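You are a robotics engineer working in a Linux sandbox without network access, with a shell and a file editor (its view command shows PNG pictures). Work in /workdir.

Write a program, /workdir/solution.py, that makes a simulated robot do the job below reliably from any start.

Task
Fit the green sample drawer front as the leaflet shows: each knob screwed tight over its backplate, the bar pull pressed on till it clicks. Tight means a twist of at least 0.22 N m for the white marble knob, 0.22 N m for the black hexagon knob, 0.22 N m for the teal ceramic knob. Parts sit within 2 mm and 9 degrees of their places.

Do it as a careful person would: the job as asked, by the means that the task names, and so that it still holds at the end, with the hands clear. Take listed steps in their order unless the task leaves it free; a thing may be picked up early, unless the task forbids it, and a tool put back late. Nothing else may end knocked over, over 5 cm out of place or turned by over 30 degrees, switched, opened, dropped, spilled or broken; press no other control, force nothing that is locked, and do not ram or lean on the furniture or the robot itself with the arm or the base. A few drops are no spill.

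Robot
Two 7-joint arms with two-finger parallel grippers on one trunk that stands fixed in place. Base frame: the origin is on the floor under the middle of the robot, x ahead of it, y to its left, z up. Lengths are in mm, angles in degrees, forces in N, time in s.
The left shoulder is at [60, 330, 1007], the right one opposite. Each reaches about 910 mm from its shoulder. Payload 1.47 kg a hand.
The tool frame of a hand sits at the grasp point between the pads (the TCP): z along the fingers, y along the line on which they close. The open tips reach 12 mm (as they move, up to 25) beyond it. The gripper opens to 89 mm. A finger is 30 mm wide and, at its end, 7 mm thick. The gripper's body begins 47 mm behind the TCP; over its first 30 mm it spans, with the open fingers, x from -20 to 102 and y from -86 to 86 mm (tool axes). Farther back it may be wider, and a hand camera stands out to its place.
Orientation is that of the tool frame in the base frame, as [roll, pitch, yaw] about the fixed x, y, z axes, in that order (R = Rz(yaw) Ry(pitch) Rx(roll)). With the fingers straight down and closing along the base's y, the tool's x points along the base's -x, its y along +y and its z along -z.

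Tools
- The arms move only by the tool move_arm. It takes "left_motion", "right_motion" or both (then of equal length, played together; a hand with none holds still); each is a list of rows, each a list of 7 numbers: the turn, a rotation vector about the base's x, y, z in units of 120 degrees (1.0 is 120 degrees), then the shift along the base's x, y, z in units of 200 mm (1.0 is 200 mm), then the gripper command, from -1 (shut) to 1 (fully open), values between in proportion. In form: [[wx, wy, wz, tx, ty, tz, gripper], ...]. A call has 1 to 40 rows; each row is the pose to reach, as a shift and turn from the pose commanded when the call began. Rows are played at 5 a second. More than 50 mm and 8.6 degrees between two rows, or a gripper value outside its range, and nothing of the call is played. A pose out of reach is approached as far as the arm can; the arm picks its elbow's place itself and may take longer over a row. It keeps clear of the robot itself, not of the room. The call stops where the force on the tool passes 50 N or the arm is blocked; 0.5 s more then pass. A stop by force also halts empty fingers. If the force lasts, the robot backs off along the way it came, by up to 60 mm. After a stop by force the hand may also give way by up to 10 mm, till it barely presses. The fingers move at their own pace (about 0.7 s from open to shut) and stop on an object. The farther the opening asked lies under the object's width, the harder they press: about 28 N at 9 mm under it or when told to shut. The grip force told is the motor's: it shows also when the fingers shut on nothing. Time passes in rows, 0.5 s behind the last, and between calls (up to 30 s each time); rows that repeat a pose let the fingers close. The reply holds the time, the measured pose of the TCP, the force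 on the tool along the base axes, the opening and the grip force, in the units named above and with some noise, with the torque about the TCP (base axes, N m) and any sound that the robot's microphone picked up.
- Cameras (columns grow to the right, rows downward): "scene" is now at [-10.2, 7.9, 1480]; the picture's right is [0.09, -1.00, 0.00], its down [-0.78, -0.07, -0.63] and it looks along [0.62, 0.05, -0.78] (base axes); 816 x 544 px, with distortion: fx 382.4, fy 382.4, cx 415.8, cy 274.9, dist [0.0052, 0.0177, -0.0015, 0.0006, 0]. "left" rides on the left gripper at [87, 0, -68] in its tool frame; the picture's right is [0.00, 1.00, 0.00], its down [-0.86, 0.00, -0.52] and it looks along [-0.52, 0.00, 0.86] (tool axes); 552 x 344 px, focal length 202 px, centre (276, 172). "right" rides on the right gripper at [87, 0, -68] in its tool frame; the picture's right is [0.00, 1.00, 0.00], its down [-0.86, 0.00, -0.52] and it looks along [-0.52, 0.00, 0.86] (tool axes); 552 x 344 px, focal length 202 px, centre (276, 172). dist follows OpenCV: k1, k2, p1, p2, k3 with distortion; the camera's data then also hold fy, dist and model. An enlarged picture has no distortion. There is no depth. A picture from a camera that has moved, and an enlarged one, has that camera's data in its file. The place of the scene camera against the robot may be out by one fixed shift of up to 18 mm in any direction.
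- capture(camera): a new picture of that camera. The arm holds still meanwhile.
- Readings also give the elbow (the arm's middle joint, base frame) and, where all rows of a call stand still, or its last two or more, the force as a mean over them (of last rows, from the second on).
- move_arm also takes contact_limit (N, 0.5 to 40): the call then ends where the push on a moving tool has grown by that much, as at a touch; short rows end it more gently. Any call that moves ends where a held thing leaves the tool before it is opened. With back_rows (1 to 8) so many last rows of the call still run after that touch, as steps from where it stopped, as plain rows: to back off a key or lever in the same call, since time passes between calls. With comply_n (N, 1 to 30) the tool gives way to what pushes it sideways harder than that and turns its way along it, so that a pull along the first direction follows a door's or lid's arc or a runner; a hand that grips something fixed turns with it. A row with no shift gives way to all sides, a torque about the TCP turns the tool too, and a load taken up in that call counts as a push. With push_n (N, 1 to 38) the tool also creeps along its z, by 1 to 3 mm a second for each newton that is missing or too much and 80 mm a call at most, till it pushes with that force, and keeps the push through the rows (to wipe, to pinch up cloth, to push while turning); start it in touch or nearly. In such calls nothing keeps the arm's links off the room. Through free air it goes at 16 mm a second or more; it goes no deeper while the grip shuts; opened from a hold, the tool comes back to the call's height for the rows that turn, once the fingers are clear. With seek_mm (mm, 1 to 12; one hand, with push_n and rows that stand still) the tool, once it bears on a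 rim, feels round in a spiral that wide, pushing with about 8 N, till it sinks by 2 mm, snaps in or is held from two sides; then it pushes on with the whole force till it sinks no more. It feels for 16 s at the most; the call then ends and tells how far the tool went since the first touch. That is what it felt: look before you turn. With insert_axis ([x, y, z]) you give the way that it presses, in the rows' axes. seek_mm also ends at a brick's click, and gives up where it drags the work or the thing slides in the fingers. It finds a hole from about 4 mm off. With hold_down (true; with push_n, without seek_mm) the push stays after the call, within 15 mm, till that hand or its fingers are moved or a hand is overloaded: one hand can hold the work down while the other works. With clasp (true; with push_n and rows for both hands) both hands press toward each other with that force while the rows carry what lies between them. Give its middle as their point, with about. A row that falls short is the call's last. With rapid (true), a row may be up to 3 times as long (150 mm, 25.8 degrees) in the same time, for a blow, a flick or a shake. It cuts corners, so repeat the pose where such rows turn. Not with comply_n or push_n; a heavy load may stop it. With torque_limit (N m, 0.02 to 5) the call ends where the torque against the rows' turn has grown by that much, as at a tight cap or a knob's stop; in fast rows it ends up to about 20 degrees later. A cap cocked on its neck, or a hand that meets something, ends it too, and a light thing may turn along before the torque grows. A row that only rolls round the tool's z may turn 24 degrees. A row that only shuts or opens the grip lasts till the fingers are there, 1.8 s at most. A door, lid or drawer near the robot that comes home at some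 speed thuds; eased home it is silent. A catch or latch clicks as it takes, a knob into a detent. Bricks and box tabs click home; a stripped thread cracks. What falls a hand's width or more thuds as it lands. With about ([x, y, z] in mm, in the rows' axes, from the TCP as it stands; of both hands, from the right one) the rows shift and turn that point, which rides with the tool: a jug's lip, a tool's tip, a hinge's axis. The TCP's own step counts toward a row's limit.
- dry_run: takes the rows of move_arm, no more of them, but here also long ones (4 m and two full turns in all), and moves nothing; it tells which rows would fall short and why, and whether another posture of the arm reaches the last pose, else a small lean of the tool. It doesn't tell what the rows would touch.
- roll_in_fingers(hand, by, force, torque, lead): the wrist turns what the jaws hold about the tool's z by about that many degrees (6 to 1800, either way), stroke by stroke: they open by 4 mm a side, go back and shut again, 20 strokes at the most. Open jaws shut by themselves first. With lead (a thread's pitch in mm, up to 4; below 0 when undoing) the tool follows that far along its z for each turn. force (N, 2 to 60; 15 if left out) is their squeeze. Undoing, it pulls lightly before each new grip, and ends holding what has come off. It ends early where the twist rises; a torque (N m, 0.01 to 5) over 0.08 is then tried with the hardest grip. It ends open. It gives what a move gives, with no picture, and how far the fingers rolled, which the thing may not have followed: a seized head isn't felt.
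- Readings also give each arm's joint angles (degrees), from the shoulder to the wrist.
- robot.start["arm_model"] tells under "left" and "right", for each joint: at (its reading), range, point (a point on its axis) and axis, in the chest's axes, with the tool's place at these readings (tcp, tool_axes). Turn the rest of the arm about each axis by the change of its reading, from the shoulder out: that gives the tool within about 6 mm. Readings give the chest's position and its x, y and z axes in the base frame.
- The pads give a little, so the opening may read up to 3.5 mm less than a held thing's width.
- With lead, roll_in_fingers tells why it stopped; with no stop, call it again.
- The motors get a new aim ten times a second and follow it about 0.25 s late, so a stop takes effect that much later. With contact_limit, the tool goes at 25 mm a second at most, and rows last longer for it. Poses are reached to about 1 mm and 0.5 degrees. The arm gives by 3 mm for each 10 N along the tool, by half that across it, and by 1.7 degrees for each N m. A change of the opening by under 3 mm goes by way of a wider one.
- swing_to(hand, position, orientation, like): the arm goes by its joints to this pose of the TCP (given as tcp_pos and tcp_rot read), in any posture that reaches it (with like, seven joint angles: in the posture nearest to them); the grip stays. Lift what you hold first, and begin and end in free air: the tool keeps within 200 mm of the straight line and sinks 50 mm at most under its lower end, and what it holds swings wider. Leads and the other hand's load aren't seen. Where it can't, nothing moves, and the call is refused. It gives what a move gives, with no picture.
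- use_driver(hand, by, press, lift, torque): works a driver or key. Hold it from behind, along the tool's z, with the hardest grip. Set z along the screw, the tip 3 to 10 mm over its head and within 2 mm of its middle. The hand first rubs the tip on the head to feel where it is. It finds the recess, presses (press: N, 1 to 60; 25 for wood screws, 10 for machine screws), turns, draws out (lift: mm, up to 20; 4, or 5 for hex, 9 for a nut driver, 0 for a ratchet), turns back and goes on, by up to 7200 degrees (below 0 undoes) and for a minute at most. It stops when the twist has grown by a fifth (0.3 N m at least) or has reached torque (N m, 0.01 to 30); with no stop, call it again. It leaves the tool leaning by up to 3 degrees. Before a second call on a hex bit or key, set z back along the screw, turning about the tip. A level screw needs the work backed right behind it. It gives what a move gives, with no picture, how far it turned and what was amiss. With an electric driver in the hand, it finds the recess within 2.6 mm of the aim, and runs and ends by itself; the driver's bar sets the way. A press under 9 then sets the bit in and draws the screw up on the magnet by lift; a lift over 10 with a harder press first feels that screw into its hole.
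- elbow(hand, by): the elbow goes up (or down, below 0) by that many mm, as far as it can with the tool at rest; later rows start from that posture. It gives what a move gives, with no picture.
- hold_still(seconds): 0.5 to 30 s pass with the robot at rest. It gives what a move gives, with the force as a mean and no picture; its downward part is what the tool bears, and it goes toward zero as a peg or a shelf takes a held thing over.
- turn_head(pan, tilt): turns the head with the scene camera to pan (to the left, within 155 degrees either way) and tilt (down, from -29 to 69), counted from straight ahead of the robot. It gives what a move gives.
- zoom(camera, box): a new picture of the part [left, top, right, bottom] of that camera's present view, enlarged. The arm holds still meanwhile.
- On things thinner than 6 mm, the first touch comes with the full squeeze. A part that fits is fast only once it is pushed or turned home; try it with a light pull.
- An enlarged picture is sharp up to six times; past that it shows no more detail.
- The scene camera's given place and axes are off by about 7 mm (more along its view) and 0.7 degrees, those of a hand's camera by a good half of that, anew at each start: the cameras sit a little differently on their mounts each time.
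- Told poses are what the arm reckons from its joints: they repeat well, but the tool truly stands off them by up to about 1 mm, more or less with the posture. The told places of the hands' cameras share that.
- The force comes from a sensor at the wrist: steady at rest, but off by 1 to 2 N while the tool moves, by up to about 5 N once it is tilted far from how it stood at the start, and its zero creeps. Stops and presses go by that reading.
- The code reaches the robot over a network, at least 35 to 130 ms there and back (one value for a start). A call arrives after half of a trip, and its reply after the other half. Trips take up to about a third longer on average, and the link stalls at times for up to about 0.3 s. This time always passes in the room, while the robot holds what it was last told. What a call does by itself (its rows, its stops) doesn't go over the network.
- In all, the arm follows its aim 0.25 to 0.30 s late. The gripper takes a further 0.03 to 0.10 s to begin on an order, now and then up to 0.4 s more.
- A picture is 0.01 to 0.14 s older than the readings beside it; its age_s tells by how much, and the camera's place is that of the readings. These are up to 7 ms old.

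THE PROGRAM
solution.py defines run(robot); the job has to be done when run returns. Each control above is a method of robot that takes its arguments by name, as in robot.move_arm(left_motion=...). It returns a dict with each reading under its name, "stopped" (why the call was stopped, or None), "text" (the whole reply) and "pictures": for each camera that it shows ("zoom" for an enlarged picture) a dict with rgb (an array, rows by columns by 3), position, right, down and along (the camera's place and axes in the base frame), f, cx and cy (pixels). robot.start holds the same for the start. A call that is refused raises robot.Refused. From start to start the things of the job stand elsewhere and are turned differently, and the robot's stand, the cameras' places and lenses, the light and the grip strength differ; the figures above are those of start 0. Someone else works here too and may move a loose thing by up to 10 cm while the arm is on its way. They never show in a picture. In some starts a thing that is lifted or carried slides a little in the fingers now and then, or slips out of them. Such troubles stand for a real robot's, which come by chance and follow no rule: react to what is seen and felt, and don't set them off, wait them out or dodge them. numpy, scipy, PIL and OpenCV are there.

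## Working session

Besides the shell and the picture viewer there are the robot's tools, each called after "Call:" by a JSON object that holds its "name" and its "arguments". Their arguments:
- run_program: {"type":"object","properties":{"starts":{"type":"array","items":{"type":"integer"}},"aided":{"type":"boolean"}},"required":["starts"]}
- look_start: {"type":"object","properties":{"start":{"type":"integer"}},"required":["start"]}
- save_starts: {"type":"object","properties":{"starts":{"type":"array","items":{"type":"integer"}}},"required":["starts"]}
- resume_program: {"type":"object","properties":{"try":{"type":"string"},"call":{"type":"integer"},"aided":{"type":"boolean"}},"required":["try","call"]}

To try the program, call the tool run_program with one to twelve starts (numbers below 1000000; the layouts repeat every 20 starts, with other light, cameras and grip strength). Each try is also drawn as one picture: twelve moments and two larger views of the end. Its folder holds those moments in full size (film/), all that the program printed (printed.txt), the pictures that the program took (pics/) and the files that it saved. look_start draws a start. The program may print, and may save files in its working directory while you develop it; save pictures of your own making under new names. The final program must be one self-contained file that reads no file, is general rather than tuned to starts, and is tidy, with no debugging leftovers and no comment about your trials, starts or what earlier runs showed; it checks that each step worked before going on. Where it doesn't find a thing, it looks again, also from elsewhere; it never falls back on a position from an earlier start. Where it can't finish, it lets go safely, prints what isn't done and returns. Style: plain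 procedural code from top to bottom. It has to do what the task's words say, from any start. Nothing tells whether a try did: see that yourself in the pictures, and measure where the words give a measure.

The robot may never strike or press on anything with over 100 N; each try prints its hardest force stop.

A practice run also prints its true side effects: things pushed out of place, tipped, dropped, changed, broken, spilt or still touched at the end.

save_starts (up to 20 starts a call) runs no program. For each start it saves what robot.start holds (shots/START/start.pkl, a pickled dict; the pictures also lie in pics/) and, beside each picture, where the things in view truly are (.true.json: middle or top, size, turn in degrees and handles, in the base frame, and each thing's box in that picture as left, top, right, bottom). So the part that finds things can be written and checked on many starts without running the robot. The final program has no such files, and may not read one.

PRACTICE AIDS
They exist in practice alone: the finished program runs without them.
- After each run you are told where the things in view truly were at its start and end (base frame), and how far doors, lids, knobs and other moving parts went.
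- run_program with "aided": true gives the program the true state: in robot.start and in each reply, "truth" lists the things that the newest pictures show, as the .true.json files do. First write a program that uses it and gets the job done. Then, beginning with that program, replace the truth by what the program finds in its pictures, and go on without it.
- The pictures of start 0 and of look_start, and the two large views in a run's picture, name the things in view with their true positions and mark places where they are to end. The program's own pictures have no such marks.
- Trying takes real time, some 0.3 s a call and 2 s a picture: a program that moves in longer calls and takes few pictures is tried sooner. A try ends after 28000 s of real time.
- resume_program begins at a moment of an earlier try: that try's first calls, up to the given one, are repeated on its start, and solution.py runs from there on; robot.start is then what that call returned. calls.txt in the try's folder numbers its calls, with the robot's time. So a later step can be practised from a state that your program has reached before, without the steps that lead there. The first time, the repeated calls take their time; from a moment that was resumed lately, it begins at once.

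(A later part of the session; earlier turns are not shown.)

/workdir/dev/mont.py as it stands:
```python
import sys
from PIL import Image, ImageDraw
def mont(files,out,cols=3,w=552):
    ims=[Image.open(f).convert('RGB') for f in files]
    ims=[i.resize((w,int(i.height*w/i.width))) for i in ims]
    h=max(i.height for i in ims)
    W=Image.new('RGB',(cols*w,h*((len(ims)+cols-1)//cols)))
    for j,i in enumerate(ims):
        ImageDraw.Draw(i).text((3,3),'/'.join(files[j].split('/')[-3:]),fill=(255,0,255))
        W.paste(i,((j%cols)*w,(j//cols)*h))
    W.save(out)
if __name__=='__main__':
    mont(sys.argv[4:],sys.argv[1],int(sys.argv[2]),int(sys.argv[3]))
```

View /tmp/a.png

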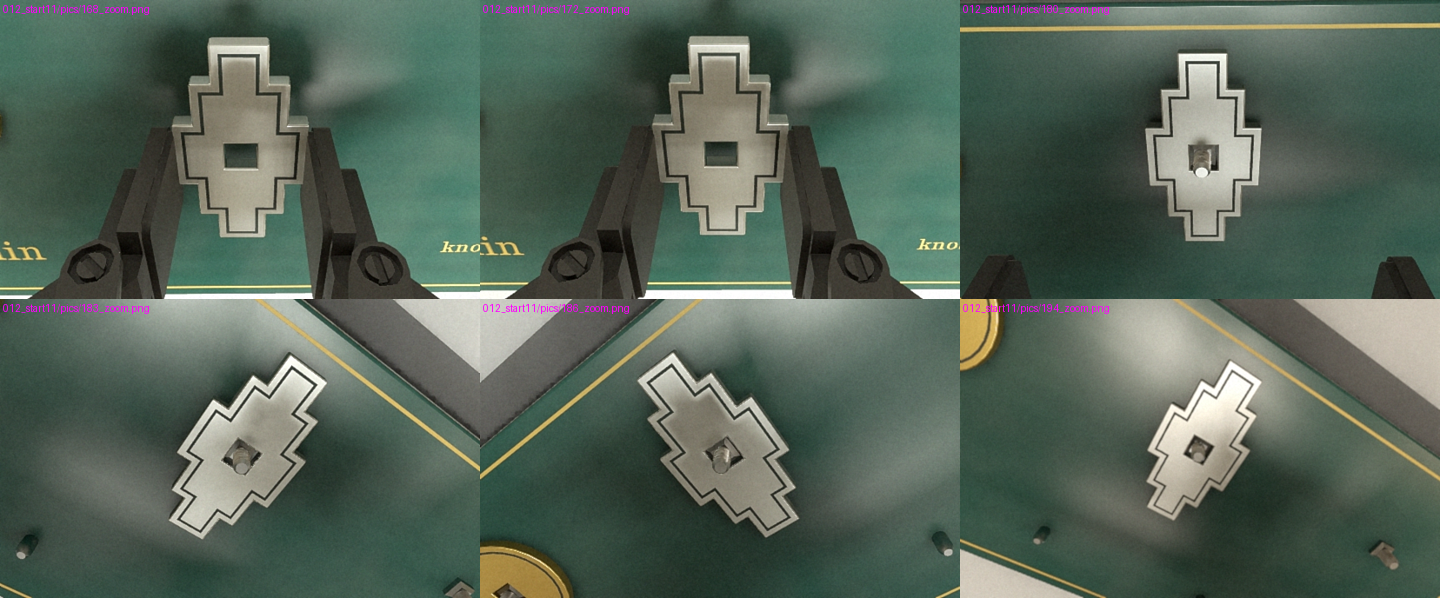

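```bash
cd /workdir && grep -v "^      \." runs/012_start17/detail.txt | sed -n '/look_at copper/,$p' | cut -c1-170 | head -14; grep -v "^      \." runs/012_start4/detail.txt | sed -n '/look_at white/,$p' | cut -c1-190|head -24; grep -A9 "look_in_hand" runs/012_start4/detail.txt | tail -22 | cut -c1-230; ls runs/012_start2/pics/*.png | tail -30 | tr '\n' ' '; echo;  ls runs/012_start17/pics/*.png | tail -22 | tr '\n' ' '; echo; ls runs/012_start4/pics/*.png | tail -24 | tr '\n' ' '
```

```text
[ 469  0.3] look_at copper left 0.97 [710.8 425.6 754.1] err [ 0.7  0.6 -1. ] tilt 0.8/0 yaw -0.0
[ 469  0.8] make_plan NONE
   ! move_arm  None {'push_n': 5}
[ 483  0.4] drag_clear 
[ 488  4.1] survey 0.85 lf [869.  27.] -6 rack True cop [665 439 747] t4 | whi [ 694 -268  740] t1 | bla [ 748 -293  740] t0 | tea [ 679 -189  740] t1 | bar [ 621 -209  7
[ 500  0.4] look_at copper left 0.94 [662.  438.5 742.5] err [-1.   0.5 -3.6] tilt 1.2/0 yaw 0.1
[ 500  1.1] make_plan NONE
   ! move_arm  None {'push_n': 5}
[ 515  0.4] drag_clear 
[ 520  3.9] survey 0.86 lf [869.  27.] -6 rack True cop [621 414 742] t3 | whi [ 694 -268  740] t1 | bla [ 748 -293  740] t1 | tea [ 679 -189  740] t0 | bar [ 621 -209  7
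[ 529  0.4] look_at copper left 0.96 [620.1 413.5 739. ] err [ 0.1  0.5 -1.1] tilt 0.8/0 yaw 0.2
[ 529  1.3] make_plan NONE
   ! move_arm  None {'push_n': 5}
[ 544  0.4] drag_clear 
[ 359  0.5] look_at white  right 0.87 [ 717.2 -239.9  739. ] err [-0.6  1.1 -1. ] tilt 0.9/0 yaw 0.0
[ 359  3.6] make_plan right seats=False lean 0 w 34 cost 0.8 place [569.8 101.  800.7] yaw 40 tilt 0
[ 371  0.1] take True open 33.6
[ 378  0.0] look_in_hand True 0.97 [ -0.1   0.2 -37.2] err [-0.3  0.8 -1.1] tilt 0.5/1 yaw 0.0
[ 384  0.1] put_down True [569.3 100.7 762.8]
[ 395  0.7] look_at white  left 0.94 [570.3 101.8 763.6] err [ 0.3  0.8 -0.4] tilt 0.1/0 yaw 0.0
[ 395  0.4] make_plan left seats=True lean 0 w 34 cost 0.1 place [648.9 216.  806.3] yaw -19 tilt 0
[ 403  0.1] take True open 33.6
[ 408  0.1] in_seat round  True 0.52 off [-0.2 -0.8 -0.5] tilt 0.3 yaw -0.0; err [-0.3  1.2 -0.7] tilt 0.3/0 yaw -0.0
[ 408  0.0] look_in_hand True 0.84 [ -0.7   0.6 -37.6] err [0.2 1.3 0. ] tilt 0.5/0 yaw 0.0
[ 412  0.0] look_in_hand True 0.76 [ -0.8   0.5 -37.6] err [-0.5  1.8 -0.5] tilt 0.9/1 yaw 0.0
[ 416  0.3] insert True foot 10.8 open 33.6
   roll 0.0 the jaws are shut, and hold nothing [648.6, 216.0, 812.6] None
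   roll 0.0 the jaws are shut, and hold nothing [649.4, 216.4, 809.5] None
   roll 0.0 the jaws are shut, and hold nothing [648.4, 215.1, 807.5] None
   roll 0.0 the jaws are shut, and hold nothing [649.4, 216.3, 806.2] None
   roll 0.0 the jaws are shut, and hold nothing [648.5, 216.5, 806.7] None
[ 441  0.0] in_seat white  None 0.01 off [-0.3 -0.7  5.8] tilt 0.0 yaw 0.0; err [-164.4   22.3   34.6] tilt 0.0/180 yaw 0.0
[ 443  0.0] in_seat white  None 0.02 off [-0.3 -0.7  5.8] tilt 0.0 yaw 0.0; err [-164.4   22.3   34.6] tilt 0.0/180 yaw 0.0
[ 447  0.0] in_seat white  None 0.01 off [-0.3 -0.7  5.8] tilt 0.0 yaw 0.0; err [-164.4   22.3   34.6] tilt 0.0/180 yaw 0.0
[ 450  2.2] look_at white  None 0.07 [648.6 215.3 774.6] err [-164.4   22.3   34.6] tilt 0.0/180 yaw 0.0
[ 460 12.3] survey 0.85 lf [824. 124.] -5 rack True bla [ 588 -397  739] t0 | tea [ 574 -192  739] t1 | bar [ 482 -100  740] t1
[ 551 28.9] sweep white marble knob [0. 0. 0.]
      . 383.7 move r {'right_motion': 4} pos [569.7, 101.9, 854.9] rot [179.9, 0.4, 40.3] F [-0.1, 0.3, -0.3] open 51.2  
[ 384  0.1] put_down True [569.3 100.7 762.8]
      . 385.0 move r {'right_motion': 3} pos [570.1, 101.2, 889.0] rot [179.9, 0.4, 40.3] F [-0.1, 0.3, -0.4] open 51.2  
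      . 388.9 move r {'right_motion': 16} pos [338.9, -429.7, 1120.6] rot [-179.7, -0.3, -0.3] F [-0.1, 0.5, 0.3] open 51.2  
      . 389.8 move r {'right_motion': 1} pos [341.0, -429.9, 1119.4] rot [179.6, 0.4, 0.2] F [-0.2, 0.2, 0.1] open 51.2  
      . 393.7 move l {'left_motion': 12} pos [569.3, 102.3, 859.7] rot [-179.9, 0.1, -29.7] F [-0.3, 0.1, -0.1] open 88.8  
--
[ 408  0.0] look_in_hand True 0.84 [ -0.7   0.6 -37.6] err [0.2 1.3 0. ] tilt 0.5/0 yaw 0.0
      . 408.7 move l {'left_motion': 1} pos [648.4, 215.4, 820.0] rot [-180.0, -0.3, -18.8] F [-0.2, -0.1, -1.2] open 33.6  
      . 409.5 move l {'left_motion': 1} pos [649.8, 215.6, 820.6] rot [-180.0, -0.3, -18.8] F [-0.4, 0.1, -1.0] open 33.6  
      . 411.5 move l {'left_motion': 8, 'contact_limit': 6} pos [649.3, 215.0, 815.2] rot [-180.0, -0.3, -18.8] F [-0.3, 0.1, -1.2] open 33.6 stopped in row 7 (left hand): the force on the tool changed by as much 
      . 412.3 move l {'left_motion': 1} pos [649.6, 215.2, 825.1] rot [-180.0, -0.4, -18.8] F [-0.3, 0.3, -1.1] open 33.6  
[ 412  0.0] look_in_hand True 0.76 [ -0.8   0.5 -37.6] err [-0.5  1.8 -0.5] tilt 0.9/1 yaw 0.0
      . 413.3 move l {'left_motion': 1} pos [648.2, 216.2, 820.8] rot [179.9, -1.5, -19.3] F [-0.2, 0.2, -1.1] open 33.6  
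      . 414.1 move l {'left_motion': 1} pos [649.3, 214.9, 820.6] rot [179.9, -1.4, -19.4] F [-0.6, 0.1, -0.6] open 33.6  
      . 416.1 move l {'left_motion': 8, 'contact_limit': 6} pos [648.4, 214.9, 812.2] rot [179.9, -1.3, -19.3] F [-0.6, -0.1, -2.2] open 33.6 stopped in row 7 (left hand): the force on the tool changed by as much 
[ 416  0.3] insert True foot 10.8 open 33.6
      . 417.5 move l {'left_motion': 3} pos [648.9, 215.1, 815.4] rot [179.9, -1.5, -19.3] F [-0.1, 0.4, -0.2] open 46.4  
      . 418.3 move l {'left_motion': 1, 'contact_limit': 8} pos [649.4, 215.8, 812.6] rot [-180.0, -0.2, -19.3] F [-0.4, 0.3, -0.1] open 46.4  
      . 420.8 roll l {'by': 840, 'lead': 1.0, 'torque': 0.32} pos [648.6, 216.0, 812.6] rot [179.8, 0.3, -19.3] F [-0.2, 0.1, -0.1] open 0.0 the jaws are shut, and hold nothing 
   roll 0.0 the jaws are shut, and hold nothing [648.6, 216.0, 812.6] None
      . 422.1 move l {'left_motion': 1, 'contact_limit': 8} pos [649.4, 216.4, 809.5] rot [-179.8, 0.0, -19.3] F [-0.3, 0.2, -0.4] open 45.6  
runs/012_start2/pics/128_zoom.png runs/012_start2/pics/131_zoom.png runs/012_start2/pics/143_zoom.png runs/012_start2/pics/147_zoom.png runs/012_start2/pics/157_zoom.png runs/012_start2/pics/160_zoom.png runs/012_start2/pics/173_zoom.png runs/012_start2/pics/185_zoom.png runs/012_start2/pics/196_zoom.png runs/012_start2/pics/202_zoom.png runs/012_start2/pics/208_zoom.png runs/012_start2/pics/211_zoom.png runs/012_start2/pics/216_zoom.png runs/012_start2/pics/217_zoom.png runs/012_start2/pics/218_zoom.png runs/012_start2/pics/223_zoom.png runs/012_start2/pics/227_zoom.png runs/012_start2/pics/228_zoom.png runs/012_start2/pics/230_zoom.png runs/012_start2/pics/234_left.png runs/012_start2/pics/237_left.png runs/012_start2/pics/240_left.png runs/012_start2/pics/243_left.png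 runs/012_start2/pics/247_left.png runs/012_start2/pics/250_left.png runs/012_start2/pics/257_right.png runs/012_start2/pics/260_right.png runs/012_start2/pics/263_right.png runs/012_start2/pics/266_right.png runs/012_start2/pics/270_right.png 
runs/012_start17/pics/391_zoom.png runs/012_start17/pics/392_zoom.png runs/012_start17/pics/393_zoom.png runs/012_start17/pics/397_zoom.png runs/012_start17/pics/408_zoom.png runs/012_start17/pics/409_zoom.png runs/012_start17/pics/410_zoom.png runs/012_start17/pics/414_zoom.png runs/012_start17/pics/425_zoom.png runs/012_start17/pics/426_zoom.png runs/012_start17/pics/427_zoom.png runs/012_start17/pics/431_left.png runs/012_start17/pics/434_left.png runs/012_start17/pics/437_left.png runs/012_start17/pics/440_left.png runs/012_start17/pics/443_left.png runs/012_start17/pics/447_left.png runs/012_start17/pics/454_right.png runs/012_start17/pics/457_right.png runs/012_start17/pics/460_right.png runs/012_start17/pics/463_right.png runs/012_start17/pics/466_right.png 
runs/012_start4/pics/265_zoom.png runs/012_start4/pics/266_zoom.png runs/012_start4/pics/271_zoom.png runs/012_start4/pics/290_zoom.png runs/012_start4/pics/293_zoom.png runs/012_start4/pics/296_zoom.png runs/012_start4/pics/299_zoom.png runs/012_start4/pics/304_zoom.png runs/012_start4/pics/305_zoom.png runs/012_start4/pics/306_zoom.png runs/012_start4/pics/309_left.png runs/012_start4/pics/313_left.png runs/012_start4/pics/316_left.png runs/012_start4/pics/319_left.png runs/012_start4/pics/322_left.png runs/012_start4/pics/325_left.png runs/012_start4/pics/329_left.png runs/012_start4/pics/336_right.png runs/012_start4/pics/339_right.png runs/012_start4/pics/342_right.png runs/012_start4/pics/346_right.png runs/012_start4/pics/349_right.png runs/012_start4/pics/352_right.png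 runs/012_start4/pics/355_right.png 
```

```bash
cd /workdir/runs && python3 ../dev/mont.py /tmp/a.png 3 500 012_start2/pics/211_zoom.png 012_start2/pics/218_zoom.png 012_start2/pics/270_right.png 012_start17/pics/425_zoom.png 012_start17/pics/426_zoom.png 012_start17/pics/440_left.png 012_start4/pics/271_zoom.png 012_start4/pics/304_zoom.png 012_start4/pics/316_left.png
```

```text
(no output)
```

View /tmp/a.png

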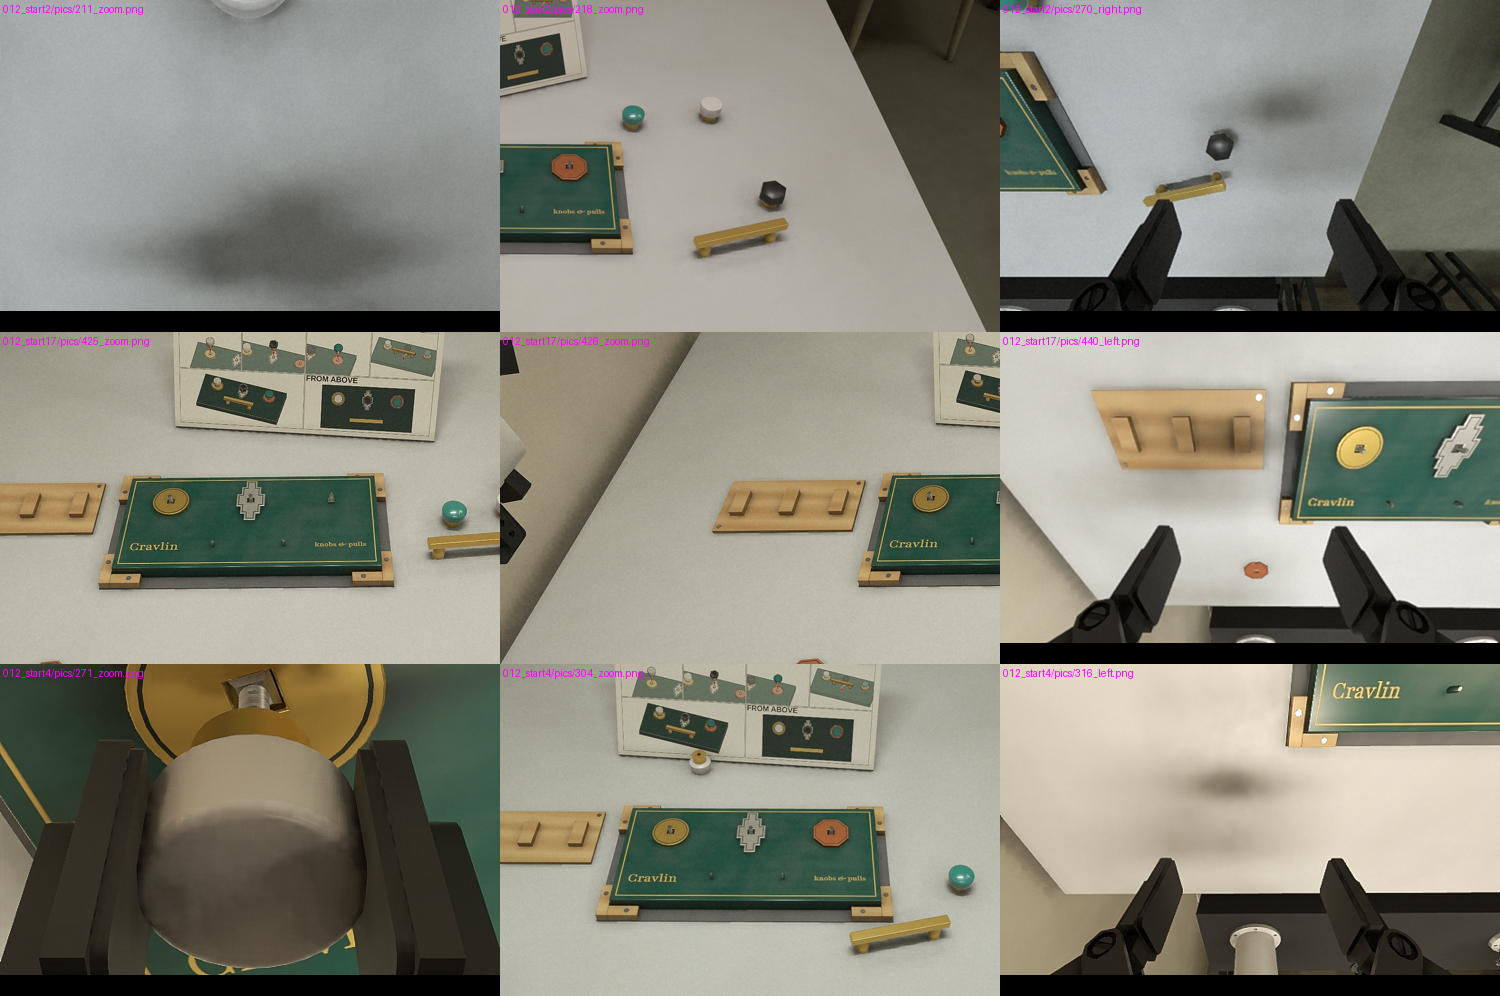

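```bash
cd /workdir && for s in 5 9; do sed -n '/look_at bar/,$p' runs/012_start$s/detail.txt | sed -n '/look_in_hand/,/press_home/p' | grep -v '^   !' | sed 's/right_motion/r/;s/left_motion/l/;s/stopped in row/stop/' | cut -c8-190 | sed -n '1,13p;26,40p'; echo; done; grep -n "416.1 s\|417.5 s" runs/012_start4/calls.txt; grep -h "travel FAILED\|take False\|look_in_hand False\|look_at.*None\|in_seat.*None\|put_down False" runs/012_start{1,5,7,9,12,14,16,18}/printed.txt | cut -c1-170
```

```text
0.1] look_in_hand True 0.77 [  4.   -0.5 -39.5] err [-0.7 -0.4 -1.6] tilt 6.7/7 yaw -0.3
 973.9 move l {'l': 2} pos [518.1, 48.5, 817.9] rot [178.2, 6.3, -89.9] F [0.1, 0.2, -0.8] open 14.1  
 977.0 move l {'l': 12, 'contact_limit': 6} pos [517.7, 48.7, 803.8] rot [178.2, 6.4, -90.0] F [-1.0, 1.3, 1.1] open 14.1 stop 12 (left hand): the force on the tool changed by as muc 
0.1] insert True foot 0.7 open 14.1
 979.2 move l {'l': 8, 'push_n': 15} pos [517.2, 49.2, 802.4] rot [178.4, 6.4, -90.0] F [-8.1, 5.3, 13.8] open 14.1  snap
 981.6 move l {'l': 9, 'contact_limit': 5} pos [517.2, 49.2, 802.4] rot [178.4, 6.4, -90.0] F [-3.9, 2.0, 3.4] open 14.1  
 982.4 move l {'l': 1, 'contact_limit': 10} pos [517.2, 49.2, 802.4] rot [178.4, 6.4, -90.0] F [-3.7, 1.9, 3.5] open 14.1  
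 984.4 move l {'l': 3} pos [517.1, 49.2, 802.4] rot [178.5, 6.4, -90.0] F [-0.3, -0.2, 0.7] open 31.9  
 985.3 move l {'l': 2} pos [517.6, 49.1, 820.6] rot [178.1, 6.3, -90.1] F [-0.4, 0.1, 0.3] open 31.9  
 987.1 move l {'l': 3} pos [517.6, 49.2, 820.6] rot [178.0, 6.4, -90.1] F [-0.9, -0.1, 0.4] open 14.1  
 987.9 move l {'l': 1} pos [516.2, 47.7, 829.5] rot [-179.9, -0.1, -90.0] F [-0.1, -0.7, 0.6] open 0.0  pop
 988.6 move l {'l': 7, 'contact_limit': 5} pos [516.4, 49.2, 828.6] rot [-179.9, -0.1, -89.8] F [-0.2, 0.4, 0.1] open 0.0 stop 1 (left hand): the held thing left the tool; the comman 
 990.8 move l {'l': 8, 'push_n': 25} pos [517.2, 48.8, 821.2] rot [-179.6, 0.0, -89.8] F [-8.0, 6.3, 25.2] open 0.0  snap
 1011.0 move l {'l': 3} pos [516.8, 48.7, 810.4] rot [-179.7, 0.3, -90.0] F [-0.3, -2.7, 0.3] open 14.1  
 1012.7 move l {'l': 9, 'contact_limit': 5} pos [516.7, 48.8, 810.4] rot [-179.8, 0.3, -90.0] F [-0.3, -0.8, 0.2] open 14.1 stop 6 (left hand): the force on the tool changed by as muc
 1013.5 move l {'l': 1, 'contact_limit': 10} pos [516.7, 48.8, 810.4] rot [-179.8, 0.3, -90.1] F [-1.6, -2.1, 0.3] open 14.1  
 1014.9 move l {'l': 3} pos [517.3, 49.7, 810.5] rot [-179.8, 0.3, -90.0] F [-0.1, -0.2, -0.1] open 32.5  
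 1016.2 move l {'l': 4} pos [517.2, 49.6, 865.3] rot [-179.8, 0.3, -90.0] F [-0.1, -0.1, 0.0] open 32.5  
0.1] press_home True

0.0] look_in_hand True 0.77 [ -0.7  -0.2 -46. ] err [ 1.2 -0.4 -0.8] tilt 0.9/1 yaw 0.5
 925.4 move r {'r': 1} pos [567.5, 100.9, 823.6] rot [179.2, 0.4, 89.9] F [-0.2, -0.4, -0.9] open 14.1  
 926.2 move r {'r': 1} pos [568.7, 101.0, 823.0] rot [179.2, 0.4, 89.9] F [0.4, -0.4, -0.3] open 14.1  
 929.5 move r {'r': 11, 'contact_limit': 6} pos [568.2, 100.1, 809.4] rot [179.5, 0.5, 89.9] F [1.7, 1.1, -0.4] open 14.1 stop 11 (right hand): the force on the tool changed by as mu 
0.1] insert True foot -0.0 open 14.1
 931.8 move r {'r': 8, 'push_n': 15} pos [568.2, 100.1, 809.4] rot [179.5, 0.5, 89.9] F [-6.0, -5.8, 12.9] open 14.1  
 934.1 move r {'r': 9, 'contact_limit': 5} pos [568.3, 100.2, 809.4] rot [179.5, 0.5, 89.9] F [-3.3, -3.1, 7.2] open 14.1  
 935.0 move r {'r': 1, 'contact_limit': 10} pos [568.2, 100.2, 809.4] rot [179.4, 0.5, 89.9] F [-0.7, -1.4, 4.8] open 14.1  
 936.8 move r {'r': 3} pos [568.2, 100.1, 809.4] rot [179.4, 0.5, 89.9] F [0.5, -0.4, 1.0] open 32.3  
 937.8 move r {'r': 2} pos [568.4, 100.4, 826.1] rot [179.4, 0.5, 89.9] F [0.6, -0.5, 0.5] open 32.3  
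 939.4 move r {'r': 3} pos [568.5, 100.2, 825.9] rot [179.4, 0.5, 89.9] F [0.8, -0.5, 0.9] open 0.0  
 940.2 move r {'r': 1} pos [568.9, 99.6, 828.1] rot [179.9, 0.0, 89.9] F [0.2, -0.2, 1.2] open 0.0  
 942.1 move r {'r': 6, 'contact_limit': 5} pos [569.1, 99.6, 821.5] rot [179.9, 0.0, 89.9] F [0.3, -0.2, 1.8] open 0.0 stop 6 (right hand): the force on the tool changed by as muc 
 963.4 move r {'r': 3, 'contact_limit': 5} pos [569.7, 100.3, 810.1] rot [179.8, -0.1, 89.9] F [0.5, -0.3, 1.1] open 32.0  
 965.0 move r {'r': 3} pos [568.5, 100.2, 810.0] rot [179.9, 0.0, 89.9] F [-1.9, -1.7, 1.6] open 14.1  
 966.9 move r {'r': 9, 'contact_limit': 5} pos [568.5, 100.2, 810.0] rot [179.9, 0.0, 89.9] F [-0.9, -0.4, 0.7] open 14.1 stop 7 (right hand): the force on the tool changed by as muc 
 967.7 move r {'r': 1, 'contact_limit': 10} pos [568.5, 100.2, 810.0] rot [179.9, 0.0, 89.9] F [-2.9, -1.4, 0.9] open 14.1  
 969.1 move r {'r': 3} pos [569.5, 100.1, 809.9] rot [179.9, 0.0, 89.9] F [0.3, -0.8, 1.1] open 32.3  
 970.5 move r {'r': 4} pos [569.4, 100.1, 865.4] rot [179.9, 0.0, 89.9] F [0.4, -0.1, 1.0] open 32.3  
0.1] press_home True

239:239 416.1 s move_arm
240:240 417.5 s move_arm
[ 124  0.0] travel FAILED left at [654.8 248.9 808.5] for [643.  110.5 809.5] open 0.0
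[ 296  0.1] take False open 52.5
[ 329  0.1] travel FAILED right at [ 595.3 -186.8  818.7] for [569.8  99.8 813.2] open 0.0
[ 332  0.1] put_down False [ 594.8 -186.8  781.6]
[ 417  0.1] travel FAILED left at [577.8 128.1 818. ] for [559.5 128.4 805.4] open 0.0
[ 420  0.1] put_down False [554.5 114.2 801.1]
[ 387  0.1] in_seat round  None 0.45 off [-0.7 -1.4 -0.5] tilt 0.1 yaw 0.2; err [-2.3 -0.2 -1.1] tilt 0.1/0 yaw 0.2
[ 245  0.1] take False open 52.4
[ 911  0.1] travel FAILED right at [ 518.4 -206.8  828.3] for [567.2  49.1 832.6] open 0.0
[ 298  0.1] in_seat round  None 0.48 off [ 0.2 -1.  -0.2] tilt 0.1 yaw 0.7; err [ 1.6 -0.8 -0.7] tilt 0.1/0 yaw -0.2
[ 253  0.0] travel FAILED left at [659.9 374.5 809.3] for [649.5 -66.2 810.3] open 0.0
[ 252  0.1] in_seat round  None 0.50 off [ 0.1 -0.1 -0.4] tilt 0.1 yaw 1.8; err [ 0.7 -0.9 -0.9] tilt 0.1/0 yaw 1.8
[ 287  0.1] in_seat round  None 0.48 off [-0.2 -0.3 -0.4] tilt 0.1 yaw -0.8; err [ 1.3  0.5 -0.3] tilt 0.1/0 yaw 0.2
```

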